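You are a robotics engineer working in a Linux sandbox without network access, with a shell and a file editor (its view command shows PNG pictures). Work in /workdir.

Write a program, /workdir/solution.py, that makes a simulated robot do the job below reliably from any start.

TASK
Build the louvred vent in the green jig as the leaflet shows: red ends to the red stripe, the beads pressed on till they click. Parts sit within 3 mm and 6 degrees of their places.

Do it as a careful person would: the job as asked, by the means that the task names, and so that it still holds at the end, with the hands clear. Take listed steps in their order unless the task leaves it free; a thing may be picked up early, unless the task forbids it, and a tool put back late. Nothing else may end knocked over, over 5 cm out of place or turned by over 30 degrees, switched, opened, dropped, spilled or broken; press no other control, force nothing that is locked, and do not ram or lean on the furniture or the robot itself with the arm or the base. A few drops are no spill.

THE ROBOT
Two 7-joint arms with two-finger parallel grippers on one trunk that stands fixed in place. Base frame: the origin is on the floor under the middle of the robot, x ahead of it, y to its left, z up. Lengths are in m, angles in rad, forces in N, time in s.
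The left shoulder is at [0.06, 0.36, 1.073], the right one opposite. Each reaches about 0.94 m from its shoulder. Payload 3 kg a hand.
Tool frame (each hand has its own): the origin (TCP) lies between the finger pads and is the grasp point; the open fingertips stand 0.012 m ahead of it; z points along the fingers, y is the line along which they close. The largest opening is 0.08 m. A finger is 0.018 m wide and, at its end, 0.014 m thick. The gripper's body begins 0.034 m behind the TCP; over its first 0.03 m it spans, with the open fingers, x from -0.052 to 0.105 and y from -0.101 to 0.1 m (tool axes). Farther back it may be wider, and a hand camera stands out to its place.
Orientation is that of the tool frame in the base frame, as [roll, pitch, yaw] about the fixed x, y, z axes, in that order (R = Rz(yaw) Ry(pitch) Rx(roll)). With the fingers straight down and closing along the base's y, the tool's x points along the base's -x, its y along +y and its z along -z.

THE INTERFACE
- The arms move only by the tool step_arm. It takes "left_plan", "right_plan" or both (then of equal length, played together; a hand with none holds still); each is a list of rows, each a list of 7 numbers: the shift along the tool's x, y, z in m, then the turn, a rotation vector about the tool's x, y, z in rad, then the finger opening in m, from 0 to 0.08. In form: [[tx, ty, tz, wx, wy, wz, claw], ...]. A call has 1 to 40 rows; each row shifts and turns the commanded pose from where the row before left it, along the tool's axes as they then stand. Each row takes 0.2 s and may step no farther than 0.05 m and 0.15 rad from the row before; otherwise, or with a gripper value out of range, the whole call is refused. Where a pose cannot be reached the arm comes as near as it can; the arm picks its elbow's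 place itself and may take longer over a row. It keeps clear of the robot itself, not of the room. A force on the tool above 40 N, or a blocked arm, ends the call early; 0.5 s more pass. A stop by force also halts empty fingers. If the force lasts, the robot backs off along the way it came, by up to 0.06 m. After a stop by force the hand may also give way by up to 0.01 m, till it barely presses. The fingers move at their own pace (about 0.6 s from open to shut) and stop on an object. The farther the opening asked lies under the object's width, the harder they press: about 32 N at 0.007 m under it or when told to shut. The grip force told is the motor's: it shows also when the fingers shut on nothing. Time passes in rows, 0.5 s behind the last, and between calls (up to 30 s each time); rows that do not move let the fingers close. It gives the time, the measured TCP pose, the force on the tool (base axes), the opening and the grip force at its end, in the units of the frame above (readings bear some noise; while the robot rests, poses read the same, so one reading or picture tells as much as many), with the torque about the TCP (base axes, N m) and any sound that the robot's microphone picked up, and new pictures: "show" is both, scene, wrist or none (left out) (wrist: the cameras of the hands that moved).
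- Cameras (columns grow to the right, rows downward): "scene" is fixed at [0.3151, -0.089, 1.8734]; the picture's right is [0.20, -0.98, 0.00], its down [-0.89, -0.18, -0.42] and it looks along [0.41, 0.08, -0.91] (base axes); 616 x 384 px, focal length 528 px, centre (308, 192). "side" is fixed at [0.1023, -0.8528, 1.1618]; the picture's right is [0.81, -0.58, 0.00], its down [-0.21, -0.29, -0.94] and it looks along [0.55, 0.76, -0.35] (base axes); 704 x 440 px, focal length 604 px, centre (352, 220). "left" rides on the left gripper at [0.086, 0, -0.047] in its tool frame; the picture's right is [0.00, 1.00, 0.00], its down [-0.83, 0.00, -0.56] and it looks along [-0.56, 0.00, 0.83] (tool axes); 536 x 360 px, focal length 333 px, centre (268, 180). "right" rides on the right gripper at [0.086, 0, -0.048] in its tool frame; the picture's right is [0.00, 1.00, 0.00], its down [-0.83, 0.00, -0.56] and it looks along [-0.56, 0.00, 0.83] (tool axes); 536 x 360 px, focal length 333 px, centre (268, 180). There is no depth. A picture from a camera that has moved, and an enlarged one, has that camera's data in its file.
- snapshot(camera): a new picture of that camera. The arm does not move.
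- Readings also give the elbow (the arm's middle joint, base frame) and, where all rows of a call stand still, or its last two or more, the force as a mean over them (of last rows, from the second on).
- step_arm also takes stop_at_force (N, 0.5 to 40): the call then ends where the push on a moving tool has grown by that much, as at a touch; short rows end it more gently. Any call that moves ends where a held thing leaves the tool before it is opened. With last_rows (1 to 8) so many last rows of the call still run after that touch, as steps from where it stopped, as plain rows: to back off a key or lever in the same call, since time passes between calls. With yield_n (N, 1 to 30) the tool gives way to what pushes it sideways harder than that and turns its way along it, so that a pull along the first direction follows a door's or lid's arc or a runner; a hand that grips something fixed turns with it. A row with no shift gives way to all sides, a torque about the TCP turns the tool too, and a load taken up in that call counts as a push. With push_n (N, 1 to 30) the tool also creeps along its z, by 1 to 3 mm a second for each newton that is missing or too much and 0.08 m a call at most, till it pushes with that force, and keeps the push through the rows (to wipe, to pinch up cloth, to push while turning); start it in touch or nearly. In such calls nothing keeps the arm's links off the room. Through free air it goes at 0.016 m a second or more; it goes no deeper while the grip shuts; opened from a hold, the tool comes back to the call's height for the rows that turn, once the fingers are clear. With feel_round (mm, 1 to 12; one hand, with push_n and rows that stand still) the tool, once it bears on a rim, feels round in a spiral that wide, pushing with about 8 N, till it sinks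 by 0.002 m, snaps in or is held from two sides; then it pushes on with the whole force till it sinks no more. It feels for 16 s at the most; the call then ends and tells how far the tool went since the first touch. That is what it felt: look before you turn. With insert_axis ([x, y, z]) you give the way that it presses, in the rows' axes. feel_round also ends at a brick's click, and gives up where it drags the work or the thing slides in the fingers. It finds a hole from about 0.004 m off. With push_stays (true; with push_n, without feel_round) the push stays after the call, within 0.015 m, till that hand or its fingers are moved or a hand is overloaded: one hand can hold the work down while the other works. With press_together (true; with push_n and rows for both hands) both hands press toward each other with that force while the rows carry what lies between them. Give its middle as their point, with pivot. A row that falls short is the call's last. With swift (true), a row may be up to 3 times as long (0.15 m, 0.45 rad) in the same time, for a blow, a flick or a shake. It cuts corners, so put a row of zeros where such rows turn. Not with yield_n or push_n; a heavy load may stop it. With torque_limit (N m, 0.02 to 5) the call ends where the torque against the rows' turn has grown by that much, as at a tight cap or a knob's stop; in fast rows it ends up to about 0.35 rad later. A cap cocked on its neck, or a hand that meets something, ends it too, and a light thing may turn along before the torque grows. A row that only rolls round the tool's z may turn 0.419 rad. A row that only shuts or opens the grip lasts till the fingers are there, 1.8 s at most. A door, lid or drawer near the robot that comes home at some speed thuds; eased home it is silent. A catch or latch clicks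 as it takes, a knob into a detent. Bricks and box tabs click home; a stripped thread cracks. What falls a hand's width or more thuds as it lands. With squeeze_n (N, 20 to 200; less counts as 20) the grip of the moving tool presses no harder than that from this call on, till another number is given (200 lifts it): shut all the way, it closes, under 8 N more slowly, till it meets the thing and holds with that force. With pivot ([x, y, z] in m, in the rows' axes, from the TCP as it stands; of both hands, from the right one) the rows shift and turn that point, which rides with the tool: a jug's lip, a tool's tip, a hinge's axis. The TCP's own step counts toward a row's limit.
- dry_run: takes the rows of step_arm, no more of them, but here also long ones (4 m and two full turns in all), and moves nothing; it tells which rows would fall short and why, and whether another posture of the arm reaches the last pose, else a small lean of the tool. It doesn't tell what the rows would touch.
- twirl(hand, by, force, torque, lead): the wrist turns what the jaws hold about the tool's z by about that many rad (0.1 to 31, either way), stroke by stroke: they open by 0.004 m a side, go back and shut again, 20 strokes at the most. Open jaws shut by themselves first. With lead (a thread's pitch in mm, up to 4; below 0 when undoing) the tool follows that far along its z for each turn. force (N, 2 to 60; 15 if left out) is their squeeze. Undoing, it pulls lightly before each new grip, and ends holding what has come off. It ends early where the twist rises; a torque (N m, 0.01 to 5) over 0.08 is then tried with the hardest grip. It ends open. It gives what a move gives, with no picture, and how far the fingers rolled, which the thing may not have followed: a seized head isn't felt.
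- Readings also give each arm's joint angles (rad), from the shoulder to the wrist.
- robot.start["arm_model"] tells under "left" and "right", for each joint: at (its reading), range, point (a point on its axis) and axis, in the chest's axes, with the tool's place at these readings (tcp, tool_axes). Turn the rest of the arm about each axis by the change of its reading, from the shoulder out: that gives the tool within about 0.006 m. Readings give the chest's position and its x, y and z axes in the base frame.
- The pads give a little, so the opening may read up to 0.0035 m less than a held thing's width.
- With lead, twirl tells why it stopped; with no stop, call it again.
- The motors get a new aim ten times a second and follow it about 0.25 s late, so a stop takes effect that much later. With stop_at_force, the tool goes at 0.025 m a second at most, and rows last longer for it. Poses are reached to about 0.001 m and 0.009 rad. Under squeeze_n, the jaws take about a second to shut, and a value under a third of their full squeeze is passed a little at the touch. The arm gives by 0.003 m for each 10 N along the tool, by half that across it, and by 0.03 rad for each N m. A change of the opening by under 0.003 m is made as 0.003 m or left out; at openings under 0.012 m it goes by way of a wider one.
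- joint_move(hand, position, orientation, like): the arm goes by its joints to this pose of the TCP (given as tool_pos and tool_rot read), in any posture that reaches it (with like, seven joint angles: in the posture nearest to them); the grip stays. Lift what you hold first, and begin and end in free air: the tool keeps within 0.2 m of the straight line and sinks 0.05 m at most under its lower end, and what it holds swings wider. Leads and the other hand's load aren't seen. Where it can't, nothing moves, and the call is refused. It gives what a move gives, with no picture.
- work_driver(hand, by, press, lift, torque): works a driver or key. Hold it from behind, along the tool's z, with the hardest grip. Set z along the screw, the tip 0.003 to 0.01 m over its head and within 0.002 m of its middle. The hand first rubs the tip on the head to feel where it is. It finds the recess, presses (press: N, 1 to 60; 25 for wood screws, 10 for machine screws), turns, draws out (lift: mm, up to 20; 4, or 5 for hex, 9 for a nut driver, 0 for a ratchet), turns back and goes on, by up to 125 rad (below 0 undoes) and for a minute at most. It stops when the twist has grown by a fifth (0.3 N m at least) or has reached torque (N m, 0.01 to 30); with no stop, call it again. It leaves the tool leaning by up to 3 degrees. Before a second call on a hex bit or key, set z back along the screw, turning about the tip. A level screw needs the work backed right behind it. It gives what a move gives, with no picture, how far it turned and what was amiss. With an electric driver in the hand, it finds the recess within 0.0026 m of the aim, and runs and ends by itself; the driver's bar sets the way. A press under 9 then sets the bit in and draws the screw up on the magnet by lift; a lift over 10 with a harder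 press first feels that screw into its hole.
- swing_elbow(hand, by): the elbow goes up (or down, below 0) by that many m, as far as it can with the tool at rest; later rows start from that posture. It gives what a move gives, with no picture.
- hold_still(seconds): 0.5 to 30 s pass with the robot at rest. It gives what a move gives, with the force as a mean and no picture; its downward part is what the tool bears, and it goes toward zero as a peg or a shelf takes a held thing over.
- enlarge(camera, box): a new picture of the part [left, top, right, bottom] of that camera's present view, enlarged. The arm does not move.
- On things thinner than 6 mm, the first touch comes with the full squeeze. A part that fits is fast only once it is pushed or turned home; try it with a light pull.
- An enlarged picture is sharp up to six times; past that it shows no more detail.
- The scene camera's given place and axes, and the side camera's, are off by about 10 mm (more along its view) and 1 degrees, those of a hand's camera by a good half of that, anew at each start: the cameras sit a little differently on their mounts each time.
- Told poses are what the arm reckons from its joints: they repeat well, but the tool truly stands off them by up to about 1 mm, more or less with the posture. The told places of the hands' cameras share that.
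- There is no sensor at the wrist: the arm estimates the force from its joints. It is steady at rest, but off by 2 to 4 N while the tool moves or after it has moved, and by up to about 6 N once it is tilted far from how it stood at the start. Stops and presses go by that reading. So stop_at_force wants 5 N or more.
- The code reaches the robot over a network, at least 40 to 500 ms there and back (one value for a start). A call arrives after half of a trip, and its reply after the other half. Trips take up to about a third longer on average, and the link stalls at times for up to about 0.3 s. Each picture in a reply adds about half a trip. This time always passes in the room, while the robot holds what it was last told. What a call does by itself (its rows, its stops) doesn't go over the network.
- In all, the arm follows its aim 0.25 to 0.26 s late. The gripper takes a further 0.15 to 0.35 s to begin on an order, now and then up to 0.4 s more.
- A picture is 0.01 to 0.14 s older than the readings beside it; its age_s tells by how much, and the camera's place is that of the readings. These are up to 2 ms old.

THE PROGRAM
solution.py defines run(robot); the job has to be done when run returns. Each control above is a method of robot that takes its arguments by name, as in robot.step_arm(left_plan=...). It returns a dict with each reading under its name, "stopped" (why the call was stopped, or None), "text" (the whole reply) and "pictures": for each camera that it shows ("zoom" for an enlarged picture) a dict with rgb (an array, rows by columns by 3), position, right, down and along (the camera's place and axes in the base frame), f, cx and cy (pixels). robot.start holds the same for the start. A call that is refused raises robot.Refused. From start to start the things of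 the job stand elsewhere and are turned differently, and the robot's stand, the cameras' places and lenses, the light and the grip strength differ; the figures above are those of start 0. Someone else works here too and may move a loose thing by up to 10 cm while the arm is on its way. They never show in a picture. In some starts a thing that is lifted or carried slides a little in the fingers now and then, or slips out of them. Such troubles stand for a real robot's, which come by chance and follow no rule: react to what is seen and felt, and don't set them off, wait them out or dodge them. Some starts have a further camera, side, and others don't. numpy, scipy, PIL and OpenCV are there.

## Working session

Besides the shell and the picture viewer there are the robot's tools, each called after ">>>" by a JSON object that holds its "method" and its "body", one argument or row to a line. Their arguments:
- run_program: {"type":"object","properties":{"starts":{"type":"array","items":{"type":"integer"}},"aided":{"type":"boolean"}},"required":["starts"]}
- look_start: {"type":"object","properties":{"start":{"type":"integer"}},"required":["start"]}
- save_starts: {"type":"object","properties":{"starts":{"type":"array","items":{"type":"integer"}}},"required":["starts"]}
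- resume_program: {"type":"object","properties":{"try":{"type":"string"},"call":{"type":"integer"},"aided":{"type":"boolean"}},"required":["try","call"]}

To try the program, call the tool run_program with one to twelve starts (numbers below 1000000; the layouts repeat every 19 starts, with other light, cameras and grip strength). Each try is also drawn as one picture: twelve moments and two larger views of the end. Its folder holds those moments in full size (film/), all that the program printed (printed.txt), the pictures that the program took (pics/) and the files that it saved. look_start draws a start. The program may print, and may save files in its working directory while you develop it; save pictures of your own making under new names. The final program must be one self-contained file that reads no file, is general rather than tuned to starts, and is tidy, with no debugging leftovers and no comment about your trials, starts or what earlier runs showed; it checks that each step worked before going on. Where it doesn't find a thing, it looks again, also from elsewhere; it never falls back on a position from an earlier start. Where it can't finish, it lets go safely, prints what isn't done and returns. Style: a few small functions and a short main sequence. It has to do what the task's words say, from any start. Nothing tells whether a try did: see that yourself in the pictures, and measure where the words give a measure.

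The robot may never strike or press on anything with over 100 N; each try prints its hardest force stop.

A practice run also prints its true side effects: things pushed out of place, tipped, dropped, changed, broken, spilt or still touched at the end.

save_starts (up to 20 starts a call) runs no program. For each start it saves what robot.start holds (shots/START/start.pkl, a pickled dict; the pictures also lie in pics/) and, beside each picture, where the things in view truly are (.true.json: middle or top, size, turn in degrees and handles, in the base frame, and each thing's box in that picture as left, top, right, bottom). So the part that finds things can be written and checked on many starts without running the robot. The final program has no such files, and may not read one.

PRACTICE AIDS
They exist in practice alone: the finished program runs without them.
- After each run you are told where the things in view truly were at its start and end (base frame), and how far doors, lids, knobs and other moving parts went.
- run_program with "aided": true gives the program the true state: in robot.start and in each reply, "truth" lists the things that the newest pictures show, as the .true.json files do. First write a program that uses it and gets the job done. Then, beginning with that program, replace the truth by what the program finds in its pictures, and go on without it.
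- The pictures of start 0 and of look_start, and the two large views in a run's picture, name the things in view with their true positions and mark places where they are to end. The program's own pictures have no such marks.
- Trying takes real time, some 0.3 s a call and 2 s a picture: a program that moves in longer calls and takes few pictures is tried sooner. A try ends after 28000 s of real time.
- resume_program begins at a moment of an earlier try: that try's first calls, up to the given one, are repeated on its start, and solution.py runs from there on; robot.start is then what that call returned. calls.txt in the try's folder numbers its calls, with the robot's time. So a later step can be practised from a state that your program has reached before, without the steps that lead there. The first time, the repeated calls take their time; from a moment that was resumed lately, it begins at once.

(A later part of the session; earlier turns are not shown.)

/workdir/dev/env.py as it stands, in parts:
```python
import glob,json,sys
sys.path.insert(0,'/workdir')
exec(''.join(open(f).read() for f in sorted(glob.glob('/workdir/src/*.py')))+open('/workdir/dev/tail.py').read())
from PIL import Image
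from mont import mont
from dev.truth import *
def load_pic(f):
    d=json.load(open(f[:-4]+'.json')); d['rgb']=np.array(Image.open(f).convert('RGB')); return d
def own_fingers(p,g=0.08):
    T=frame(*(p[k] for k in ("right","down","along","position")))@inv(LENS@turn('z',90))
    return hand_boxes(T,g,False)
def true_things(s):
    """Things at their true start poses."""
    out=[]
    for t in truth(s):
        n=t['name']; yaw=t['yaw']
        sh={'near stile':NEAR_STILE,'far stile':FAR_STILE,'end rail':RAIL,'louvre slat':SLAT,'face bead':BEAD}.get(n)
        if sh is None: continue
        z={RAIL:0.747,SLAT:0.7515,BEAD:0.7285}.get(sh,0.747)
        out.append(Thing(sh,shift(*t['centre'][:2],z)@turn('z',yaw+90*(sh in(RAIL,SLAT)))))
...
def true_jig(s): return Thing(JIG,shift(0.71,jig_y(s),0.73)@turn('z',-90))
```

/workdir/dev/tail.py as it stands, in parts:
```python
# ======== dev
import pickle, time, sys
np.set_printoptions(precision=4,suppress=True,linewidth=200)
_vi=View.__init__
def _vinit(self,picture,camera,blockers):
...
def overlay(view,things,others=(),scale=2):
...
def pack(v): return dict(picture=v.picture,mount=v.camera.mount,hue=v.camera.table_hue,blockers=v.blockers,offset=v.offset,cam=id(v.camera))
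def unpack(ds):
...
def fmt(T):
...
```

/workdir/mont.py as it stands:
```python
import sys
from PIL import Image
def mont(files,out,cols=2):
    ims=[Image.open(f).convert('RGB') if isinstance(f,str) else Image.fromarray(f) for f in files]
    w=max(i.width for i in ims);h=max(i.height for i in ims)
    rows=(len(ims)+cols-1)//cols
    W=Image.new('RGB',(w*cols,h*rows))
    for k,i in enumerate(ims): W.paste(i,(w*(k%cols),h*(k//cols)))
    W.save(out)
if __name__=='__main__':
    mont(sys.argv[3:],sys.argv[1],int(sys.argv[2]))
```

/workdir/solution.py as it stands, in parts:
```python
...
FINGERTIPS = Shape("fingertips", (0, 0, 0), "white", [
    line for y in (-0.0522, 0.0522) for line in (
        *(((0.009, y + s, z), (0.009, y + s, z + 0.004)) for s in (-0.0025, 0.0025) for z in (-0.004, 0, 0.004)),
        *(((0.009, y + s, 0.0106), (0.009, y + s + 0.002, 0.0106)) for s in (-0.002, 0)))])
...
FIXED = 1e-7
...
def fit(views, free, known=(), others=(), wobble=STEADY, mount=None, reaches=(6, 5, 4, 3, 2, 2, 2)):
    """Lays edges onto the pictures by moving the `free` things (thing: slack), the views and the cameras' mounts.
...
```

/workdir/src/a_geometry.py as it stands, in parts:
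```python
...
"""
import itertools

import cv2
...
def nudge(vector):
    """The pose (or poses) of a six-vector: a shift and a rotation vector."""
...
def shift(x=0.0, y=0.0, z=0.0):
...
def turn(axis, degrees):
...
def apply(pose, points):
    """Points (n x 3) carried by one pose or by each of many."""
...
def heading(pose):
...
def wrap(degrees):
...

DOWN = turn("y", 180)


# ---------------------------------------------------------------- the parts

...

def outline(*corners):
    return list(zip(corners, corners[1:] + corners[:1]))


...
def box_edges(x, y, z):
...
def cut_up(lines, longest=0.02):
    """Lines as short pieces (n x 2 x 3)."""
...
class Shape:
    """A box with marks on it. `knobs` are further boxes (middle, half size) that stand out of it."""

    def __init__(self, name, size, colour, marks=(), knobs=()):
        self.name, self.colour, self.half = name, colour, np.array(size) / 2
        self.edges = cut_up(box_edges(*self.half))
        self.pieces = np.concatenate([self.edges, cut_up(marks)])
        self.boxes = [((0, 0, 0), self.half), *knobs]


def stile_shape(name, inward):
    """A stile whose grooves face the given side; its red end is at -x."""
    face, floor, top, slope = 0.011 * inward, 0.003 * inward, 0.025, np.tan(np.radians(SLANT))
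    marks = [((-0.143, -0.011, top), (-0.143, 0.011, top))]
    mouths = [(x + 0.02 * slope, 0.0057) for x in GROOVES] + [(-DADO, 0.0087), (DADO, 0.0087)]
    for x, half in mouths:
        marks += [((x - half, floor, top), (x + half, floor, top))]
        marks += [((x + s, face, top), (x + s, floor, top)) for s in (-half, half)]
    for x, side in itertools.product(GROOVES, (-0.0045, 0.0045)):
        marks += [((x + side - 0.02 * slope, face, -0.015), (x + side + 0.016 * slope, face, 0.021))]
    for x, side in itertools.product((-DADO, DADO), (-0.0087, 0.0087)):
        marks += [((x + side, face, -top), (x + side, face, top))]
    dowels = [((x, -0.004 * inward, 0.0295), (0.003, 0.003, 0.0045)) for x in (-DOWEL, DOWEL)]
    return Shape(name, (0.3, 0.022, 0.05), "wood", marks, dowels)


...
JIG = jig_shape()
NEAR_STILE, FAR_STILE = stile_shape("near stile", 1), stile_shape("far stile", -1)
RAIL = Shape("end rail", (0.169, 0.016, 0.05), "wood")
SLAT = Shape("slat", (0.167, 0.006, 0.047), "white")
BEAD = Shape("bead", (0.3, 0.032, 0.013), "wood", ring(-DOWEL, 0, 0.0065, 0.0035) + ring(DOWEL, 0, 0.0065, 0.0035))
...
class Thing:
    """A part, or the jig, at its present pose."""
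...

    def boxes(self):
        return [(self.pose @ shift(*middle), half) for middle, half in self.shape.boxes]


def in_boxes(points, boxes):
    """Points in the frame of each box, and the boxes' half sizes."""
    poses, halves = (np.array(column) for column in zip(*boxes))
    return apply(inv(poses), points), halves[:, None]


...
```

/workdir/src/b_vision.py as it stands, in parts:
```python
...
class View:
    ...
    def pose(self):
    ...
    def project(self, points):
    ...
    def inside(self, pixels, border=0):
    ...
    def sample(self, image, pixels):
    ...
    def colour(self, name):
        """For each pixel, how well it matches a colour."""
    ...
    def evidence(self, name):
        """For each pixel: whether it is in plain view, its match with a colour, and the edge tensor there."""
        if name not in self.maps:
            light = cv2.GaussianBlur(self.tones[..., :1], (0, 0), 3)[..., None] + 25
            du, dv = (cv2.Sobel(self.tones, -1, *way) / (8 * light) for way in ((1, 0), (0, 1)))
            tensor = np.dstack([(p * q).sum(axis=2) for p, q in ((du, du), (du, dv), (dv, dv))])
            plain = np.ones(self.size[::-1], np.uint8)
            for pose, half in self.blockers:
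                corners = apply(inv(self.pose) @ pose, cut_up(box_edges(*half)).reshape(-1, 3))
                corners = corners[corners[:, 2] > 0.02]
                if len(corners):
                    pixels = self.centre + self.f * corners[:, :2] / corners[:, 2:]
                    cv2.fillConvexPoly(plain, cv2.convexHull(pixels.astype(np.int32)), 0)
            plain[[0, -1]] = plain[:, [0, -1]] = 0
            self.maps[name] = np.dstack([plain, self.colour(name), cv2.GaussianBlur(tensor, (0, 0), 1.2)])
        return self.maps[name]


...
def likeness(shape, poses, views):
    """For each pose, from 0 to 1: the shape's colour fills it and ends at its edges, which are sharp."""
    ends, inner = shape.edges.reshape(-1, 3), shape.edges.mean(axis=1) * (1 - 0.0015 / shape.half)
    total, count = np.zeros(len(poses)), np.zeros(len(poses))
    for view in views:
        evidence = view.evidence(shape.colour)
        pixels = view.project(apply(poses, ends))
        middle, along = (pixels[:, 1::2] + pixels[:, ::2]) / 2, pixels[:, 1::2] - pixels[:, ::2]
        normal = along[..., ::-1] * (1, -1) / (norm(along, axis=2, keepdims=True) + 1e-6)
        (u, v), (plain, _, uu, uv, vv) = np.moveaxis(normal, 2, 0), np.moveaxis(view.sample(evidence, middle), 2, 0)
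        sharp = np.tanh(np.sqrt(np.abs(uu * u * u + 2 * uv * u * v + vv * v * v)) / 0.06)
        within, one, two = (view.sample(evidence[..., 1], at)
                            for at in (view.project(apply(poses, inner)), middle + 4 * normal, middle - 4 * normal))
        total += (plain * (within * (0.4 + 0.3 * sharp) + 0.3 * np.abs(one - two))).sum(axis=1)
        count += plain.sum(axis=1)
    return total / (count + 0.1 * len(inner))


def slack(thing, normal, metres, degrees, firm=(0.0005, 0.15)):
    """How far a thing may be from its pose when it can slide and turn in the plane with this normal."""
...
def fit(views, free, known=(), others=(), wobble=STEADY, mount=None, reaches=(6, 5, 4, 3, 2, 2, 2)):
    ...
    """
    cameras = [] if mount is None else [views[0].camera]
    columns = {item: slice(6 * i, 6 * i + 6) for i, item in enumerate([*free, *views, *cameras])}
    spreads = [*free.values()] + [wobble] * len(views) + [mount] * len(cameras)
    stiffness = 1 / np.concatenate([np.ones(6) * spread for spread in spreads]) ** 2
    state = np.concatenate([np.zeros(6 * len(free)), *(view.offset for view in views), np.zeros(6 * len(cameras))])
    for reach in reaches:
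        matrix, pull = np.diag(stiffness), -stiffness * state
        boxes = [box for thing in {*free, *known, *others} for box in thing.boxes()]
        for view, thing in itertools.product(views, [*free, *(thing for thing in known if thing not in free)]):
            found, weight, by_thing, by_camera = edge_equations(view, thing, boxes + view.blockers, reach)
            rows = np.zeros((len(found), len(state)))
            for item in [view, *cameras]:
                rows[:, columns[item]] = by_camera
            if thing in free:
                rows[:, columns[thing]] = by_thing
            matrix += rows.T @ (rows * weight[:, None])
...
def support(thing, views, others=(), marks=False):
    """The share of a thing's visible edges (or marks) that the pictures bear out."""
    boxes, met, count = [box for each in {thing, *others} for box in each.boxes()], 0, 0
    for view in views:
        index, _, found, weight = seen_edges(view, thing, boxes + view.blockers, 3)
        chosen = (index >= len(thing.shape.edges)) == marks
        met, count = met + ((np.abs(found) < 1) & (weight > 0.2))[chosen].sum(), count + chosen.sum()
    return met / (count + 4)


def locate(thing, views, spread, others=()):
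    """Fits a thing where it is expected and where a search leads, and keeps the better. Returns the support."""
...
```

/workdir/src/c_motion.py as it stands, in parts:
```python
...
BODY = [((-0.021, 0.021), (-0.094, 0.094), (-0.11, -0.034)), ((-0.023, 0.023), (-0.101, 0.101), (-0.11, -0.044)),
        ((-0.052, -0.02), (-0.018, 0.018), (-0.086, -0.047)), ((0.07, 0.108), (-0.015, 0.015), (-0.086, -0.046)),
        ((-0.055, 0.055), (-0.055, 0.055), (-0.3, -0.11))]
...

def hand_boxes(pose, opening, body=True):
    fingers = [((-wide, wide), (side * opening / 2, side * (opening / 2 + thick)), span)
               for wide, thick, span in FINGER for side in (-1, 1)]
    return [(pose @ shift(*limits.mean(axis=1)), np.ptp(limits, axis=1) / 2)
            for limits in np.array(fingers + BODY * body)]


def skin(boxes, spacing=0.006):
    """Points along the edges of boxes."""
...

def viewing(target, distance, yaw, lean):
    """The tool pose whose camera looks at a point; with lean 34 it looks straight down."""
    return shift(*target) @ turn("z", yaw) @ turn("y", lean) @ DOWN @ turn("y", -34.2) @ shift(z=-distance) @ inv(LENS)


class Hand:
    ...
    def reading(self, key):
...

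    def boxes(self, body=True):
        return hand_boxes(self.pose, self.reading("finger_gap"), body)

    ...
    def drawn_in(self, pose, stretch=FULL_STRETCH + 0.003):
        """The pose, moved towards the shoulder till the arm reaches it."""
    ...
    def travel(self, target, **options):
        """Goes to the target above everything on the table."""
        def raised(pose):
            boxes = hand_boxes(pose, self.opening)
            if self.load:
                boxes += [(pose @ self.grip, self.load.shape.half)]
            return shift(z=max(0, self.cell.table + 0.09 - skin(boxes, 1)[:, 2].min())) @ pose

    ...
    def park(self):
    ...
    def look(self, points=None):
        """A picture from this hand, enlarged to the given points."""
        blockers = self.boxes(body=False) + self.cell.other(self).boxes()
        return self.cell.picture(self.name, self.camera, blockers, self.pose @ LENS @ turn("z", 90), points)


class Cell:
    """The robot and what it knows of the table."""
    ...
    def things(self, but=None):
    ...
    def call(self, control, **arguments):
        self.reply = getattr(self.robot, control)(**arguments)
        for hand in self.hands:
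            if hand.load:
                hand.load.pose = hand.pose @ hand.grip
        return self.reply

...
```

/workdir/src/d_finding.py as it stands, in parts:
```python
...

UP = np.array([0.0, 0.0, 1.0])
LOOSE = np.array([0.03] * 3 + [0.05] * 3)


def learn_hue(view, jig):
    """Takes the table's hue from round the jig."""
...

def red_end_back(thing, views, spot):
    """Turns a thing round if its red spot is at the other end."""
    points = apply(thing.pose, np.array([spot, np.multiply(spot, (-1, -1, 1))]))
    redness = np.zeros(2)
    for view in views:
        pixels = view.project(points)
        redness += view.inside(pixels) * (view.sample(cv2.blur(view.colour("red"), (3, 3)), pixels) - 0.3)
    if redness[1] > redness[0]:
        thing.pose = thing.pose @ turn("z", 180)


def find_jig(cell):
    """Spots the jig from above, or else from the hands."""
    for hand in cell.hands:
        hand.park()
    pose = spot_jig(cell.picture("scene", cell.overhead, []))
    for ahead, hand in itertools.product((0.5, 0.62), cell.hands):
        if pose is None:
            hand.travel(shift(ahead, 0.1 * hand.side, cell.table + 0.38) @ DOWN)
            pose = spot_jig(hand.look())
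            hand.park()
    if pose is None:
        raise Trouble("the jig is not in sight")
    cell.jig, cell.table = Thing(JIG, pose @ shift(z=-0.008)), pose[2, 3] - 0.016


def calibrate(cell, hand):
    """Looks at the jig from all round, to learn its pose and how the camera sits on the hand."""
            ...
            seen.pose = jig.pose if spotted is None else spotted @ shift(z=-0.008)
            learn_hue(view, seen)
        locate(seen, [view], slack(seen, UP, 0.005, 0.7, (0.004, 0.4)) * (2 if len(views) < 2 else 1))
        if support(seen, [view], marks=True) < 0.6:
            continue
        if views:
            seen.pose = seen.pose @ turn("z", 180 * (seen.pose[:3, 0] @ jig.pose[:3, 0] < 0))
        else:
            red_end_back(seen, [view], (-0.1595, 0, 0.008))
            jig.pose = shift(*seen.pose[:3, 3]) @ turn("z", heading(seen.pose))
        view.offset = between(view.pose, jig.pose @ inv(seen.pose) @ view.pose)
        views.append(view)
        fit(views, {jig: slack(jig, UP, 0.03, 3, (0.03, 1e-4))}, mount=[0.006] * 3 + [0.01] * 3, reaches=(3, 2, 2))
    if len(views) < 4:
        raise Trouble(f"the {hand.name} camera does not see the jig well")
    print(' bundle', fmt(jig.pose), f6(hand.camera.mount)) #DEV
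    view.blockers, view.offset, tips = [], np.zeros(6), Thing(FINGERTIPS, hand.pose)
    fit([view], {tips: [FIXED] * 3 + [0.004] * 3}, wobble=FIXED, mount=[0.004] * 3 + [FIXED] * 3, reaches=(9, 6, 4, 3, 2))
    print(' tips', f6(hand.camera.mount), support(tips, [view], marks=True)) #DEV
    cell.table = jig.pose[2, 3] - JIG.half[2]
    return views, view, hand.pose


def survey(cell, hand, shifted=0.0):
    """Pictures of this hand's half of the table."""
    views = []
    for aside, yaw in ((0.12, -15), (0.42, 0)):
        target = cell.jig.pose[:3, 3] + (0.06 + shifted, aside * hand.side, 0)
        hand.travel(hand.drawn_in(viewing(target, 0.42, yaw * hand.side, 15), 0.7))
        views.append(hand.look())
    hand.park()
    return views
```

```bash
cd /workdir && python3 - <<'E'
import re
p='src/a_geometry.py'; s=open(p).read()
a=s.index('def in_boxes'); 
s=s[:a]+'''def boxes_of(things):
    return [box for thing in things for box in thing.boxes()]


def corners(boxes):
    signs = np.array(list(itertools.product((-1, 1), repeat=3)))
    return np.vstack([apply(pose, signs * half) for pose, half in boxes])


def gap(ours, theirs):
    """The least gap between one of our boxes and one of theirs; below zero where they overlap."""
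    (poses, halves), (other_poses, other_halves) = (map(np.array, zip(*boxes)) for boxes in (ours, theirs))
    relative = inv(other_poses) @ poses[:, None]
    own = np.swapaxes(relative[..., :3, :3], 2, 3)
    axes = np.concatenate([own, 0 * own + np.eye(3), *(np.cross(own, axis) for axis in np.eye(3))], axis=2) + 1e-9
    axes /= norm(axes, axis=3, keepdims=True)
    along = np.abs(axes @ relative[..., :3, :])
    apart = along[..., 3:] - along[..., :3] @ halves[:, None, :, None] - np.abs(axes) @ other_halves[..., None]
    return apart.max(axis=2).min()


def hidden(eye, points, boxes):
    """Which points lie behind one of the boxes."""
    poses, halves = map(np.array, zip(*boxes))
    local, halves = apply(inv(poses), np.vstack([eye, points])), halves[:, None] - 0.0003
    way = local[:, 1:] - local[:, :1] + 1e-12
    a, b = (-halves - local[:, :1]) / way, (halves - local[:, :1]) / way
    enter, leave = np.minimum(a, b).max(axis=2), np.maximum(a, b).min(axis=2)
    return ((enter < leave) & (enter < 1) & (enter > 0)).any(axis=0)
'''
s=s.replace('''DOWN = turn("y", 180)
''','''DOWN = turn("y", 180)
FLIPS = [np.eye(4), turn("z", 180), turn("x", 180), turn("y", 180)]     # the turns that map a box onto itself
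UP = np.array([0.0, 0.0, 1.0])
''')
s=s.replace('''    def boxes(self):
        return [(self.pose @ shift(*middle), half) for middle, half in self.shape.boxes]
''','''    def boxes(self):
        return [(self.pose @ place, half) for place, half in self.shape.boxes]
''').replace("self.boxes = [((0, 0, 0), self.half), *knobs]","self.boxes = [(shift(), self.half), *knobs]").replace("dowels = [((x, -0.004 * inward, 0.0295), (0.003,","dowels = [(shift(x, -0.004 * inward, 0.0295), (0.003,").replace("(middle, half size)","(pose, half size)")
open(p,'w').write(s)

p='src/b_vision.py'; s=open(p).read()
s=s.replace('''    total, count = np.zeros(len(poses)), np.zeros(len(poses))
''','''    weight = np.where(np.ptp(shape.edges[..., 0], axis=1) > 0, 0.06 / shape.half[0], 1)
    total, count = np.zeros(len(poses)), np.zeros(len(poses))
''').replace('''        total += (plain * (within * (0.4 + 0.3 * sharp) + 0.3 * np.abs(one - two))).sum(axis=1)
        count += plain.sum(axis=1)
    return total / (count + 0.1 * len(inner))''','''        total += plain * (within * (0.4 + 0.3 * sharp) + 0.3 * np.abs(one - two)) @ weight
        count += plain @ weight
    return total / (count + 0.1 * weight.sum())''')
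s=s.replace("boxes = [box for thing in {*free, *known, *others} for box in thing.boxes()]","boxes = boxes_of({*free, *known, *others})")
s=s.replace("[box for each in {thing, *others} for box in each.boxes()], 0, 0","boxes_of({thing, *others}), 0, 0")
s=s.replace('''                corners = apply(inv(self.pose) @ pose, cut_up(box_edges(*half)).reshape(-1, 3))
                corners = corners[corners[:, 2] > 0.02]
                if len(corners):
                    pixels = self.centre + self.f * corners[:, :2] / corners[:, 2:]
''','''                points = apply(inv(self.pose) @ pose, cut_up(box_edges(*half)).reshape(-1, 3))
                points = points[points[:, 2] > 0.02]
                if len(points):
                    pixels = self.centre + self.f * points[:, :2] / points[:, 2:]
''')
open(p,'w').write(s)

p='src/d_finding.py'; s=open(p).read()
s=s.replace('''UP = np.array([0.0, 0.0, 1.0])
LOOSE = np.array([0.03] * 3 + [0.05] * 3)


''','')
a=s.index('def red_end_back'); b=s.index('def find_jig')
s=s[:a]+'''def redness(thing, views):
    """How red the end at the thing's -x is."""
    length, _, height = thing.shape.half
    points, seen = apply(thing.pose, np.linspace((0.004 - length, 0, height), (0.012 - length, 0, height), 9)), [0]
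    for view in views:
        pixels = view.project(points)
        seen.append((view.inside(pixels) * view.sample(view.colour("red"), pixels)).mean())
    return max(seen)


'''+s[b:]
s=s.replace('''            red_end_back(seen, [view], (-0.1595, 0, 0.008))
            jig.pose''','''            seen = max((Thing(JIG, seen.pose @ flip) for flip in FLIPS[:2]), key=lambda thing: redness(thing, [view]))
            jig.pose''')
a=s.index('def survey')
s=s[:a]+'''def survey(cell, again=0):
    """Pictures of the whole table; each time `again` grows they are taken from elsewhere."""
    views = []
    for hand in cell.hands:
        for ahead, aside, yaw, lean in ((0.1, 0.1, -15, 15), (0.13, 0.36, 0, 8), (-0.03, 0.38, 0, 25)):
            target = cell.jig.pose[:3, 3] + (ahead, (aside + 0.05 * again) * hand.side, 0)
            hand.travel(hand.drawn_in(viewing(target, 0.46, (yaw - 30 * again) * hand.side, lean), 0.7))
            views.append(hand.look())
        hand.park()
    return views


def sightings(cell, shape, views, roll):
    """Poses in which the shape could rest on the table: its colour runs all along their top."""
    height, step = shape.half[1 if roll else 2], 0.004
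    grid = np.moveaxis(np.mgrid[-0.3:0.4:step, -0.75:0.75:step, 0:1], 0, 3)[:, :, 0] + cell.jig.pose[:3, 3]
    grid[..., 2] = cell.table + height
    seen, match = np.zeros((2, *grid.shape[:2]), np.float32)
    for view in views:
        evidence = view.sample(view.evidence(shape.colour), view.project(grid + (height - 0.003) * UP))
        seen, match = seen + evidence[..., 0], match + evidence[..., 0] * evidence[..., 1]
    match, poses, size = match / np.maximum(seen, 1), [], int(shape.half[0] / step) - 1
    for yaw in np.arange(0, 180, 2.5):
        line = np.zeros((2 * size + 1, 2 * size + 1), np.float32)
        line[tuple(np.rint(size + np.outer(turn("z", yaw)[:2, 0], np.arange(-size, size + 1))).astype(int))] = 1
        middles = grid[cv2.filter2D(match, -1, line / line.sum()) > 0.85]
        poses.append(nudge(np.c_[middles, 0 * middles]) @ turn("z", yaw) @ turn("x", roll))
    return np.concatenate(poses)


def identify(stile, views, others):
    """Tells which stile this is, and which way round, by its red end and its grooves."""
    guesses = [Thing(shape, stile.pose @ flip) for shape in (NEAR_STILE, FAR_STILE) for flip in FLIPS]
    return max((guess for guess in guesses if guess.pose[2, 2] > -0.5),
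               key=lambda guess: redness(guess, views) + support(guess, views, others, marks=True))


def detect(cell, shape, views, count, roll=0):
    """Adds up to `count` things of this shape, which the pictures show, to the known parts."""
    poses = sightings(cell, shape, views, roll)
    scores, found, tried = likeness(shape, poses, views), 0, list(cell.parts)
    for _ in range(count + 4):
        while tried:
            thing = tried.pop()
            scores[(np.abs(apply(inv(thing.pose), poses[:, :3, 3])) < thing.shape.half + 0.008).all(axis=1)] = 0
        if found == count or scores.max(initial=0) < 0.4:
            break
        thing, others = Thing(shape, poses[scores.argmax()]), cell.things()
        scores[scores.argmax()] = 0
        score = locate(thing, views, slack(thing, UP, 0.005, 1.5, (0.003, 0.15)), others)
        tried.append(thing)
        DEBUG and print('   ', shape.name, fmt(thing.pose), '%.2f %.2f' % (score, likeness(shape, thing.pose[None], views)[0])) #DEV
        if score > 0.7 and gap(thing.boxes(), boxes_of(others)) > -0.012:
            cell.parts.append(identify(thing, views, others) if shape.half[1] == NEAR_STILE.half[1] else thing)
            found += 1
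'''
open(p,'w').write(s)

p='src/c_motion.py'; s=open(p).read()
a=s.index('def hand_boxes'); b=s.index('def viewing')
s=s[:a]+'''@functools.lru_cache
def hand_shape(opening):
    fingers = [((-wide, wide), (side * opening / 2, side * (opening / 2 + thick)), span)
               for wide, thick, span in FINGER for side in (-1, 1)]
    return [(shift(*limits.mean(axis=1)), np.ptp(limits, axis=1) / 2) for limits in np.array(fingers + BODY)]


def hand_boxes(pose, opening):
    """The boxes of the fingers, then those of the body."""
    return [(pose @ place, half) for place, half in hand_shape(round(float(opening), 4))]


'''+s[b:]
s=s.replace('''    def boxes(self, body=True):
        return hand_boxes(self.pose, self.reading("finger_gap"), body)''','''    def boxes(self):
        return hand_boxes(self.pose, self.reading("finger_gap"))''')
s=s.replace("self.boxes(body=False)","self.boxes()[:-len(BODY)]").replace("skin(boxes, 1)","corners(boxes)").replace("(pose @ self.grip, self.load","(pose @ inv(self.grip), self.load").replace("hand.pose @ hand.grip","hand.pose @ inv(hand.grip)")
open(p,'w').write(s)
p='src/a_geometry.py'; s=open(p).read(); s=s.replace("import itertools\n","import functools\nimport itertools\n").replace('''def outline(*corners):
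    return list(zip(corners, corners[1:] + corners[:1]))''','''def outline(*points):
    return list(zip(points, points[1:] + points[:1]))'''); open(p,'w').write(s)
p='dev/tail.py'; s=open(p).read(); s=s.replace("import pickle, time, sys\n","import pickle, time, sys\nDEBUG=False\n"); open(p,'w').write(s)
p='dev/env.py'; s=open(p).read(); s=s.replace("hand_boxes(T,g,False)","hand_boxes(T,g)[:6]")
s+='''
class Stub:
    def __init__(s,n): s.start=pickle.load(open(f'/workdir/shots/{n%19}/start.pkl','rb'))
def stub_cell(n,parts=True):
    c=Cell(Stub(n)); c.jig=true_jig(n); c.table=0.722; c.parts=true_things(n) if parts else []
    return c
'''
open(p,'w').write(s)
E
cat >> dev/tail.py <<'E'
def against_truth(parts,s):
    import glob,json
    seen={}
    for f in glob.glob(f'/workdir/shots/{s%19}/pics/*.true.json'):
        for t in json.load(open(f))['things']: seen[(t['name'],tuple(t['centre']))]=t
    o=[]
    for p in parts:
        t=min(seen.values(),key=lambda t:norm(p.pose[:2,3]-t['centre'][:2]))
        d=1000*norm(p.pose[:2,3]-t['centre'][:2]); e=wrap(heading(p.pose)-t['yaw']-90*(p.shape in(RAIL,SLAT)))
        if 'stile' not in p.shape.name: e=wrap(2*e)/2
        if d>4 or abs(e)>1.5 or p.shape.name not in t['name']: o.append('BAD %s/%s d%.0f e%.0f'%(p.shape.name,t['name'],d,e))
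    return len(parts),o
E
cat > t.py <<'E'
exec(open('dev/env.py').read())
for s in map(int,sys.argv[1:]):
    D=pickle.load(open(f'sur/{s}.pkl','rb'))
    V=unpack(D['left']['sur']+D['right']['sur']) if 'left' in D else unpack(D['sur']); c=stub_cell(s,False); c.jig=Thing(JIG,D['right']['jig'])
    t0=time.time()
    for shape,n in ((NEAR_STILE,2),(BEAD,2),(RAIL,2),(SLAT,6)): detect(c,shape,V,n)
    print(s,against_truth(c.parts,s),'%.1f'%(time.time()-t0))
E
python3 t.py 0 1 2 3 4 5 6 7 8 9 10
```

```text
0 (11, []) 4.1
1 (11, ['BAD near stile/near stile d27 e-0', 'BAD bead/face bead d48 e0', 'BAD bead/face bead d8 e-0']) 3.1
2 (12, []) 3.1
3 (12, []) 3.9
4 (12, ['BAD bead/face bead d30 e0']) 2.8
5 (11, ['BAD near stile/face bead d32 e-0']) 4.2
6 (12, ['BAD far stile/near stile d1 e1']) 3.8
7 (11, []) 3.1
8 (12, []) 3.4
9 (12, []) 3.3
10 (10, []) 4.8
```

```bash
cd /workdir && python3 - <<'E'
p='src/d_finding.py'; s=open(p).read()
a=s.index("    print(' bundle'"); b=s.index('def survey')
s=s[:a]+'''    near, tips = hand.look(), Thing(FINGERTIPS, hand.pose)
    near.blockers = []
    for reaches in ((9, 6, 4, 3, 2), (3, 2)):
        fit([near], {tips: [FIXED] * 3 + [0.004] * 3}, wobble=FIXED, mount=[0.004] * 3 + [FIXED] * 3, reaches=reaches)
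        fit(views, {jig: slack(jig, UP, 0.03, 3, (0.03, 1e-4))}, mount=[FIXED] * 3 + [0.01] * 3, reaches=(3, 2, 2))
    cell.table = jig.pose[2, 3] - JIG.half[2]
    hand.park()


'''+s[b:]
open(p,'w').write(s)
E
cat > build.sh <<'E'
#!/bin/bash
# usage: build.sh main.py
cd /workdir; cat src/*.py dev/tail.py $1 > solution.py; python3 -m py_compile solution.py
E
chmod +x build.sh
cat > dev/m_survey.py <<'E'
def run(robot):
    cell=Cell(robot)
    find_jig(cell)
    for hand in cell.hands: calibrate(cell,hand)
    V=survey(cell)
    pickle.dump(dict(sur=[pack(v) for v in V],jig=cell.jig.pose),open('survey.pkl','wb'))
E
./build.sh dev/m_survey.py
```

```text
(no output)
```

>>> {"method": "run_program", "body": {
  "starts": [1,4,5,6,7,10,11,12,13,14]
}}

```text
start 1: the program ran to its end; ended at 77 s after 46 calls; force stops 0; side effects: none; picture: runs/010_start1/film.png
truly, at the start (base frame, m): near stile middle [0.741, -0.212, 0.751], turned 8.0 degrees; far stile middle [0.679, -0.287, 0.751], turned 3.0 degrees; end rail middle [0.82, 0.437, 0.747], turned 143.0 degrees; end rail middle [0.835, 0.218, 0.747], turned 2.0 degrees; louvre slat middle [0.655, 0.405, 0.751], turned -90.0 degrees; louvre slat middle [0.655, 0.369, 0.751], turned -90.0 degrees; louvre slat middle [0.655, 0.333, 0.751], turned -90.0 degrees; louvre slat middle [0.655, 0.297, 0.751], turned -90.0 degrees; louvre slat middle [0.655, 0.261, 0.751], turned -90.0 degrees; louvre slat middle [0.655, 0.225, 0.751], turned -90.0 degrees; face bead middle [0.753, -0.361, 0.728], turned -2.0 degrees; face bead middle [0.699, -0.484, 0.728], turned -178.0 degrees
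truly, at the end (base frame, m): near stile middle [0.741, -0.212, 0.751], turned 8.0 degrees; far stile middle [0.679, -0.287, 0.751], turned 3.0 degrees; end rail middle [0.82, 0.437, 0.747], turned 143.0 degrees; end rail middle [0.835, 0.218, 0.747], turned 2.0 degrees; louvre slat middle [0.655, 0.405, 0.751], turned -90.0 degrees; louvre slat middle [0.655, 0.369, 0.751], turned -90.0 degrees; louvre slat middle [0.655, 0.333, 0.751], turned -90.0 degrees; louvre slat middle [0.655, 0.297, 0.751], turned -90.0 degrees; louvre slat middle [0.655, 0.261, 0.751], turned -90.0 degrees; louvre slat middle [0.655, 0.225, 0.751], turned -90.0 degrees; face bead middle [0.753, -0.361, 0.728], turned -2.0 degrees; face bead middle [0.699, -0.484, 0.728], turned -178.0 degrees

start 4: the program ran to its end; ended at 78 s after 47 calls; force stops 0; side effects: none; picture: runs/010_start4/film.png
truly, at the start (base frame, m): near stile middle [0.772, -0.287, 0.751], turned 4.0 degrees; far stile middle [0.711, -0.42, 0.751], turned -3.0 degrees; end rail middle [0.855, 0.039, 0.747], turned 19.0 degrees; end rail middle [0.686, 0.411, 0.747], turned -144.0 degrees; louvre slat middle [0.655, 0.305, 0.751], turned -90.0 degrees; louvre slat middle [0.655, 0.269, 0.751], turned -90.0 degrees; louvre slat middle [0.655, 0.233, 0.751], turned -90.0 degrees; louvre slat middle [0.655, 0.197, 0.751], turned -90.0 degrees; louvre slat middle [0.655, 0.161, 0.751], turned -90.0 degrees; louvre slat middle [0.655, 0.125, 0.751], turned -90.0 degrees; face bead middle [0.751, -0.611, 0.728], turned -56.0 degrees; face bead middle [0.701, -0.357, 0.728], turned -176.0 degrees
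truly, at the end (base frame, m): near stile middle [0.772, -0.287, 0.751], turned 4.0 degrees; far stile middle [0.711, -0.42, 0.751], turned -3.0 degrees; end rail middle [0.855, 0.039, 0.747], turned 19.0 degrees; end rail middle [0.686, 0.411, 0.747], turned -144.0 degrees; louvre slat middle [0.655, 0.305, 0.751], turned -90.0 degrees; louvre slat middle [0.655, 0.269, 0.751], turned -90.0 degrees; louvre slat middle [0.655, 0.233, 0.751], turned -90.0 degrees; louvre slat middle [0.655, 0.197, 0.751], turned -90.0 degrees; louvre slat middle [0.655, 0.161, 0.751], turned -90.0 degrees; louvre slat middle [0.655, 0.125, 0.751], turned -90.0 degrees; face bead middle [0.751, -0.611, 0.728], turned -56.0 degrees; face bead middle [0.701, -0.357, 0.728], turned -176.0 degrees

start 5: the program ran to its end; ended at 82 s after 48 calls; force stops 0; side effects: none; picture: runs/010_start5/film.png
truly, at the start (base frame, m): near stile middle [0.7, -0.295, 0.751], turned 1.0 degrees; far stile middle [0.69, -0.354, 0.751], turned 179.0 degrees; end rail middle [0.852, -0.008, 0.747], turned -1.0 degrees; end rail middle [0.856, 0.311, 0.747], turned 34.0 degrees; louvre slat middle [0.655, 0.355, 0.751], turned -90.0 degrees; louvre slat middle [0.655, 0.319, 0.751], turned -90.0 degrees; louvre slat middle [0.655, 0.283, 0.751], turned -90.0 degrees; louvre slat middle [0.655, 0.247, 0.751], turned -90.0 degrees; louvre slat middle [0.655, 0.211, 0.751], turned -90.0 degrees; louvre slat middle [0.655, 0.175, 0.751], turned -90.0 degrees; face bead middle [0.755, -0.414, 0.728], turned 5.0 degrees; face bead middle [0.716, -0.523, 0.728], turned -19.0 degrees
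truly, at the end (base frame, m): near stile middle [0.7, -0.295, 0.751], turned 1.0 degrees; far stile middle [0.69, -0.354, 0.751], turned 179.0 degrees; end rail middle [0.852, -0.008, 0.747], turned -1.0 degrees; end rail middle [0.856, 0.311, 0.747], turned 34.0 degrees; louvre slat middle [0.655, 0.355, 0.751], turned -90.0 degrees; louvre slat middle [0.655, 0.319, 0.751], turned -90.0 degrees; louvre slat middle [0.655, 0.283, 0.751], turned -90.0 degrees; louvre slat middle [0.655, 0.247, 0.751], turned -90.0 degrees; louvre slat middle [0.655, 0.211, 0.751], turned -90.0 degrees; louvre slat middle [0.655, 0.175, 0.751], turned -90.0 degrees; face bead middle [0.755, -0.414, 0.728], turned 5.0 degrees; face bead middle [0.716, -0.523, 0.728], turned -19.0 degrees

start 6: the program ran to its end; ended at 75 s after 45 calls; force stops 0; side effects: none; picture: runs/010_start6/film.png
truly, at the start (base frame, m): near stile middle [0.752, -0.338, 0.751], turned -178.0 degrees; far stile middle [0.689, -0.406, 0.751], turned -173.0 degrees; end rail middle [0.796, 0.234, 0.747], turned 179.0 degrees; end rail middle [0.896, 0.105, 0.747], turned -167.0 degrees; louvre slat middle [0.655, 0.255, 0.751], turned -90.0 degrees; louvre slat middle [0.655, 0.219, 0.751], turned -90.0 degrees; louvre slat middle [0.655, 0.183, 0.751], turned -90.0 degrees; louvre slat middle [0.655, 0.147, 0.751], turned -90.0 degrees; louvre slat middle [0.655, 0.111, 0.751], turned -90.0 degrees; louvre slat middle [0.655, 0.075, 0.751], turned -90.0 degrees; face bead middle [0.843, -0.504, 0.728], turned 3.0 degrees; face bead middle [0.769, -0.639, 0.728], turned -10.0 degrees
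truly, at the end (base frame, m): near stile middle [0.752, -0.338, 0.751], turned -178.0 degrees; far stile middle [0.689, -0.406, 0.751], turned -173.0 degrees; end rail middle [0.796, 0.234, 0.747], turned 179.0 degrees; end rail middle [0.896, 0.105, 0.747], turned -167.0 degrees; louvre slat middle [0.655, 0.255, 0.751], turned -90.0 degrees; louvre slat middle [0.655, 0.219, 0.751], turned -90.0 degrees; louvre slat middle [0.655, 0.183, 0.751], turned -90.0 degrees; louvre slat middle [0.655, 0.147, 0.751], turned -90.0 degrees; louvre slat middle [0.655, 0.111, 0.751], turned -90.0 degrees; louvre slat middle [0.655, 0.075, 0.751], turned -90.0 degrees; face bead middle [0.843, -0.504, 0.728], turned 3.0 degrees; face bead middle [0.769, -0.639, 0.728], turned -10.0 degrees

start 7: the program ran to its end; ended at 82 s after 47 calls; force stops 0; side effects: none; picture: runs/010_start7/film.png
truly, at the start (base frame, m): near stile middle [0.568, -0.248, 0.751], turned 99.0 degrees; far stile middle [0.857, -0.339, 0.751], turned 174.0 degrees; end rail middle [0.884, 0.392, 0.747], turned -118.0 degrees; end rail middle [0.837, 0.145, 0.747], turned -1.0 degrees; louvre slat middle [0.655, 0.355, 0.751], turned -90.0 degrees; louvre slat middle [0.655, 0.319, 0.751], turned -90.0 degrees; louvre slat middle [0.655, 0.283, 0.751], turned -90.0 degrees; louvre slat middle [0.655, 0.247, 0.751], turned -90.0 degrees; louvre slat middle [0.655, 0.211, 0.751], turned -90.0 degrees; louvre slat middle [0.655, 0.175, 0.751], turned -90.0 degrees; face bead middle [0.821, -0.413, 0.728], turned -177.0 degrees; face bead middle [0.828, -0.483, 0.728], turned -2.0 degrees
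truly, at the end (base frame, m): near stile middle [0.568, -0.248, 0.751], turned 99.0 degrees; far stile middle [0.857, -0.339, 0.751], turned 174.0 degrees; end rail middle [0.884, 0.392, 0.747], turned -118.0 degrees; end rail middle [0.837, 0.145, 0.747], turned -1.0 degrees; louvre slat middle [0.655, 0.355, 0.751], turned -90.0 degrees; louvre slat middle [0.655, 0.319, 0.751], turned -90.0 degrees; louvre slat middle [0.655, 0.283, 0.751], turned -90.0 degrees; louvre slat middle [0.655, 0.247, 0.751], turned -90.0 degrees; louvre slat middle [0.655, 0.211, 0.751], turned -90.0 degrees; louvre slat middle [0.655, 0.175, 0.751], turned -90.0 degrees; face bead middle [0.821, -0.413, 0.728], turned -177.0 degrees; face bead middle [0.828, -0.483, 0.728], turned -2.0 degrees

start 10: the program ran to its end; ended at 76 s after 45 calls; force stops 0; side effects: none; picture: runs/010_start10/film.png
truly, at the start (base frame, m): near stile middle [0.774, -0.285, 0.751], turned -1.0 degrees; far stile middle [0.686, -0.345, 0.751], turned 3.0 degrees; end rail middle [0.807, 0.242, 0.747], turned 9.0 degrees; end rail middle [0.917, 0.266, 0.747], turned -160.0 degrees; louvre slat middle [0.655, 0.355, 0.751], turned -90.0 degrees; louvre slat middle [0.655, 0.319, 0.751], turned -90.0 degrees; louvre slat middle [0.655, 0.283, 0.751], turned -90.0 degrees; louvre slat middle [0.655, 0.247, 0.751], turned -90.0 degrees; louvre slat middle [0.655, 0.211, 0.751], turned -90.0 degrees; louvre slat middle [0.655, 0.175, 0.751], turned -90.0 degrees; face bead middle [0.767, -0.422, 0.728], turned -3.0 degrees; face bead middle [0.736, -0.496, 0.728], turned 4.0 degrees
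truly, at the end (base frame, m): near stile middle [0.774, -0.285, 0.751], turned -1.0 degrees; far stile middle [0.686, -0.345, 0.751], turned 3.0 degrees; end rail middle [0.807, 0.242, 0.747], turned 9.0 degrees; end rail middle [0.917, 0.266, 0.747], turned -160.0 degrees; louvre slat middle [0.655, 0.355, 0.751], turned -90.0 degrees; louvre slat middle [0.655, 0.319, 0.751], turned -90.0 degrees; louvre slat middle [0.655, 0.283, 0.751], turned -90.0 degrees; louvre slat middle [0.655, 0.247, 0.751], turned -90.0 degrees; louvre slat middle [0.655, 0.211, 0.751], turned -90.0 degrees; louvre slat middle [0.655, 0.175, 0.751], turned -90.0 degrees; face bead middle [0.767, -0.422, 0.728], turned -3.0 degrees; face bead middle [0.736, -0.496, 0.728], turned 4.0 degrees

start 11: the program ran to its end; ended at 80 s after 46 calls; force stops 0; side effects: none; picture: runs/010_start11/film.png
truly, at the start (base frame, m): near stile middle [0.898, -0.273, 0.751], turned 170.0 degrees; far stile middle [0.772, -0.365, 0.751], turned -4.0 degrees; end rail middle [0.782, 0.278, 0.747], turned 12.0 degrees; end rail middle [0.933, 0.312, 0.747], turned 134.0 degrees; louvre slat middle [0.655, 0.355, 0.751], turned -90.0 degrees; louvre slat middle [0.655, 0.319, 0.751], turned -90.0 degrees; louvre slat middle [0.655, 0.283, 0.751], turned -90.0 degrees; louvre slat middle [0.655, 0.247, 0.751], turned -90.0 degrees; louvre slat middle [0.655, 0.211, 0.751], turned -90.0 degrees; louvre slat middle [0.655, 0.175, 0.751], turned -90.0 degrees; face bead middle [0.72, -0.422, 0.728], turned 0.0 degrees; face bead middle [0.71, -0.551, 0.728], turned 6.0 degrees
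truly, at the end (base frame, m): near stile middle [0.898, -0.273, 0.751], turned 170.0 degrees; far stile middle [0.772, -0.365, 0.751], turned -4.0 degrees; end rail middle [0.782, 0.278, 0.747], turned 12.0 degrees; end rail middle [0.933, 0.312, 0.747], turned 134.0 degrees; louvre slat middle [0.655, 0.355, 0.751], turned -90.0 degrees; louvre slat middle [0.655, 0.319, 0.751], turned -90.0 degrees; louvre slat middle [0.655, 0.283, 0.751], turned -90.0 degrees; louvre slat middle [0.655, 0.247, 0.751], turned -90.0 degrees; louvre slat middle [0.655, 0.211, 0.751], turned -90.0 degrees; louvre slat middle [0.655, 0.175, 0.751], turned -90.0 degrees; face bead middle [0.72, -0.422, 0.728], turned 0.0 degrees; face bead middle [0.71, -0.551, 0.728], turned 6.0 degrees

start 12: the program ran to its end; ended at 76 s after 46 calls; force stops 0; side effects: none; picture: runs/010_start12/film.png
truly, at the start (base frame, m): near stile middle [0.803, -0.244, 0.751], turned 5.0 degrees; far stile middle [0.747, -0.338, 0.751], turned -15.0 degrees; end rail middle [0.831, 0.416, 0.747], turned 85.0 degrees; end rail middle [0.878, 0.246, 0.747], turned 102.0 degrees; louvre slat middle [0.655, 0.355, 0.751], turned -90.0 degrees; louvre slat middle [0.655, 0.319, 0.751], turned -90.0 degrees; louvre slat middle [0.655, 0.283, 0.751], turned -90.0 degrees; louvre slat middle [0.655, 0.247, 0.751], turned -90.0 degrees; louvre slat middle [0.655, 0.211, 0.751], turned -90.0 degrees; louvre slat middle [0.655, 0.175, 0.751], turned -90.0 degrees; face bead middle [0.716, -0.428, 0.728], turned -2.0 degrees; face bead middle [0.796, -0.545, 0.728], turned 159.0 degrees
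truly, at the end (base frame, m): near stile middle [0.803, -0.244, 0.751], turned 5.0 degrees; far stile middle [0.747, -0.338, 0.751], turned -15.0 degrees; end rail middle [0.831, 0.416, 0.747], turned 85.0 degrees; end rail middle [0.878, 0.246, 0.747], turned 102.0 degrees; louvre slat middle [0.655, 0.355, 0.751], turned -90.0 degrees; louvre slat middle [0.655, 0.319, 0.751], turned -90.0 degrees; louvre slat middle [0.655, 0.283, 0.751], turned -90.0 degrees; louvre slat middle [0.655, 0.247, 0.751], turned -90.0 degrees; louvre slat middle [0.655, 0.211, 0.751], turned -90.0 degrees; louvre slat middle [0.655, 0.175, 0.751], turned -90.0 degrees; face bead middle [0.716, -0.428, 0.728], turned -2.0 degrees; face bead middle [0.796, -0.545, 0.728], turned 159.0 degrees

start 13: the program ran to its end; ended at 95 s after 47 calls; force stops 0; side effects: none; picture: runs/010_start13/film.png
truly, at the start (base frame, m): near stile middle [0.815, -0.233, 0.751], turned 15.0 degrees; far stile middle [0.708, -0.363, 0.751], turned 4.0 degrees; end rail middle [0.939, 0.251, 0.747], turned 28.0 degrees; end rail middle [0.826, 0.24, 0.747], turned 7.0 degrees; louvre slat middle [0.655, 0.355, 0.751], turned -90.0 degrees; louvre slat middle [0.655, 0.319, 0.751], turned -90.0 degrees; louvre slat middle [0.655, 0.283, 0.751], turned -90.0 degrees; louvre slat middle [0.655, 0.247, 0.751], turned -90.0 degrees; louvre slat middle [0.655, 0.211, 0.751], turned -90.0 degrees; louvre slat middle [0.655, 0.175, 0.751], turned -90.0 degrees; face bead middle [0.769, -0.449, 0.728], turned -9.0 degrees; face bead middle [0.745, -0.564, 0.728], turned 6.0 degrees
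truly, at the end (base frame, m): near stile middle [0.815, -0.233, 0.751], turned 15.0 degrees; far stile middle [0.708, -0.363, 0.751], turned 4.0 degrees; end rail middle [0.939, 0.251, 0.747], turned 28.0 degrees; end rail middle [0.826, 0.24, 0.747], turned 7.0 degrees; louvre slat middle [0.655, 0.355, 0.751], turned -90.0 degrees; louvre slat middle [0.655, 0.319, 0.751], turned -90.0 degrees; louvre slat middle [0.655, 0.283, 0.751], turned -90.0 degrees; louvre slat middle [0.655, 0.247, 0.751], turned -90.0 degrees; louvre slat middle [0.655, 0.211, 0.751], turned -90.0 degrees; louvre slat middle [0.655, 0.175, 0.751], turned -90.0 degrees; face bead middle [0.769, -0.449, 0.728], turned -9.0 degrees; face bead middle [0.745, -0.564, 0.728], turned 6.0 degrees

start 14: the program ran to its end; ended at 75 s after 45 calls; force stops 0; side effects: none; picture: runs/010_start14/film.png
truly, at the start (base frame, m): near stile middle [0.677, -0.233, 0.751], turned -4.0 degrees; far stile middle [0.713, -0.293, 0.751], turned -175.0 degrees; end rail middle [0.889, 0.088, 0.747], turned -23.0 degrees; end rail middle [0.928, 0.34, 0.747], turned -9.0 degrees; louvre slat middle [0.655, 0.405, 0.751], turned -90.0 degrees; louvre slat middle [0.655, 0.369, 0.751], turned -90.0 degrees; louvre slat middle [0.655, 0.333, 0.751], turned -90.0 degrees; louvre slat middle [0.655, 0.297, 0.751], turned -90.0 degrees; louvre slat middle [0.655, 0.261, 0.751], turned -90.0 degrees; louvre slat middle [0.655, 0.225, 0.751], turned -90.0 degrees; face bead middle [0.69, -0.375, 0.728], turned 3.0 degrees; face bead middle [0.76, -0.533, 0.728], turned 10.0 degrees
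truly, at the end (base frame, m): near stile middle [0.677, -0.233, 0.751], turned -4.0 degrees; far stile middle [0.713, -0.293, 0.751], turned -175.0 degrees; end rail middle [0.889, 0.088, 0.747], turned -23.0 degrees; end rail middle [0.928, 0.34, 0.747], turned -9.0 degrees; louvre slat middle [0.655, 0.405, 0.751], turned -90.0 degrees; louvre slat middle [0.655, 0.369, 0.751], turned -90.0 degrees; louvre slat middle [0.655, 0.333, 0.751], turned -90.0 degrees; louvre slat middle [0.655, 0.297, 0.751], turned -90.0 degrees; louvre slat middle [0.655, 0.261, 0.751], turned -90.0 degrees; louvre slat middle [0.655, 0.225, 0.751], turned -90.0 degrees; face bead middle [0.69, -0.375, 0.728], turned 3.0 degrees; face bead middle [0.76, -0.533, 0.728], turned 10.0 degrees
```

```bash
cd /workdir && mkdir -p sur2 && for d in runs/010_start*; do s=${d##*start}; cp $d/survey.pkl sur2/$s.pkl; done; cat > t.py <<'E'
exec(open('dev/env.py').read())
for s in map(int,sys.argv[1:]):
    D=pickle.load(open(f'sur2/{s}.pkl','rb'))
    V=unpack(D['sur']); c=stub_cell(s,False); c.jig=Thing(JIG,D['jig']); c.table=D['jig'][2,3]-0.008
    t0=time.time()
    for shape,n in ((NEAR_STILE,2),(BEAD,2),(RAIL,2),(SLAT,6)): detect(c,shape,V,n)
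    print(s,fmt(D['jig']),against_truth(c.parts,s),'%.1f'%(time.time()-t0))
E
python3 t.py 1 4 5 6 7 10 11 12 13 14
```

```text
1 [708.9 -0.1 730.5 | -0.00 0.00 -90.04] (12, []) 7.8
4 [708.8 -100.9 731.3 | -0.00 0.00 -90.06] (12, []) 10.6
5 [709.0 -50.8 731.5 | 0.00 0.00 -89.99] (12, []) 9.4
6 [709.4 -150.3 727.8 | 0.00 0.00 -90.26] (12, []) 10.9
7 [709.1 -50.5 731.5 | 0.00 0.00 -89.98] (11, []) 9.8
10 [709.2 -50.7 731.5 | 0.00 0.00 -89.98] (12, []) 12.4
11 [709.2 -49.6 730.5 | 0.00 0.00 -90.08] (12, []) 8.7
12 [709.5 -50.7 731.1 | 0.00 0.00 -90.18] (12, []) 7.6
13 [708.9 -49.5 731.2 | 0.00 0.00 -90.01] (12, []) 8.3
14 [709.5 -0.9 730.9 | 0.00 0.00 -90.05] (12, []) 8.0
```

```bash
cd /workdir && cat > t2.py <<'E'
exec(open('dev/env.py').read())
DEBUG=True
s=7
D=pickle.load(open(f'sur2/{s}.pkl','rb'))
V=unpack(D['sur']); c=stub_cell(s,False); c.jig=Thing(JIG,D['jig']); c.table=D['jig'][2,3]-0.008
for shape,n in ((NEAR_STILE,2),(BEAD,2),(RAIL,2)): detect(c,shape,V,n)
mont([overlay(v,true_things(s),scale=1) for v in V],'pics/m.png',3)
E
python3 t2.py
```

```text
    near stile [856.5 -338.6 746.3 | -0.07 -0.03 174.26] 0.94 0.75
    near stile [567.5 -248.4 748.2 | -0.02 0.04 98.51] 0.80 0.75
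    bead [820.2 -413.1 727.8 | 0.00 0.02 3.10] 0.97 0.81
    bead [827.2 -482.9 727.9 | 0.01 -0.02 178.18] 0.85 0.84
    end rail [884.6 393.8 743.9 | -0.23 0.03 151.69] 0.81 0.71
    end rail [761.0 -473.1 747.5 | -0.06 -0.02 -0.86] 0.38 0.66
    end rail [837.6 146.3 745.6 | -0.01 -0.02 89.57] 0.86 0.66
```

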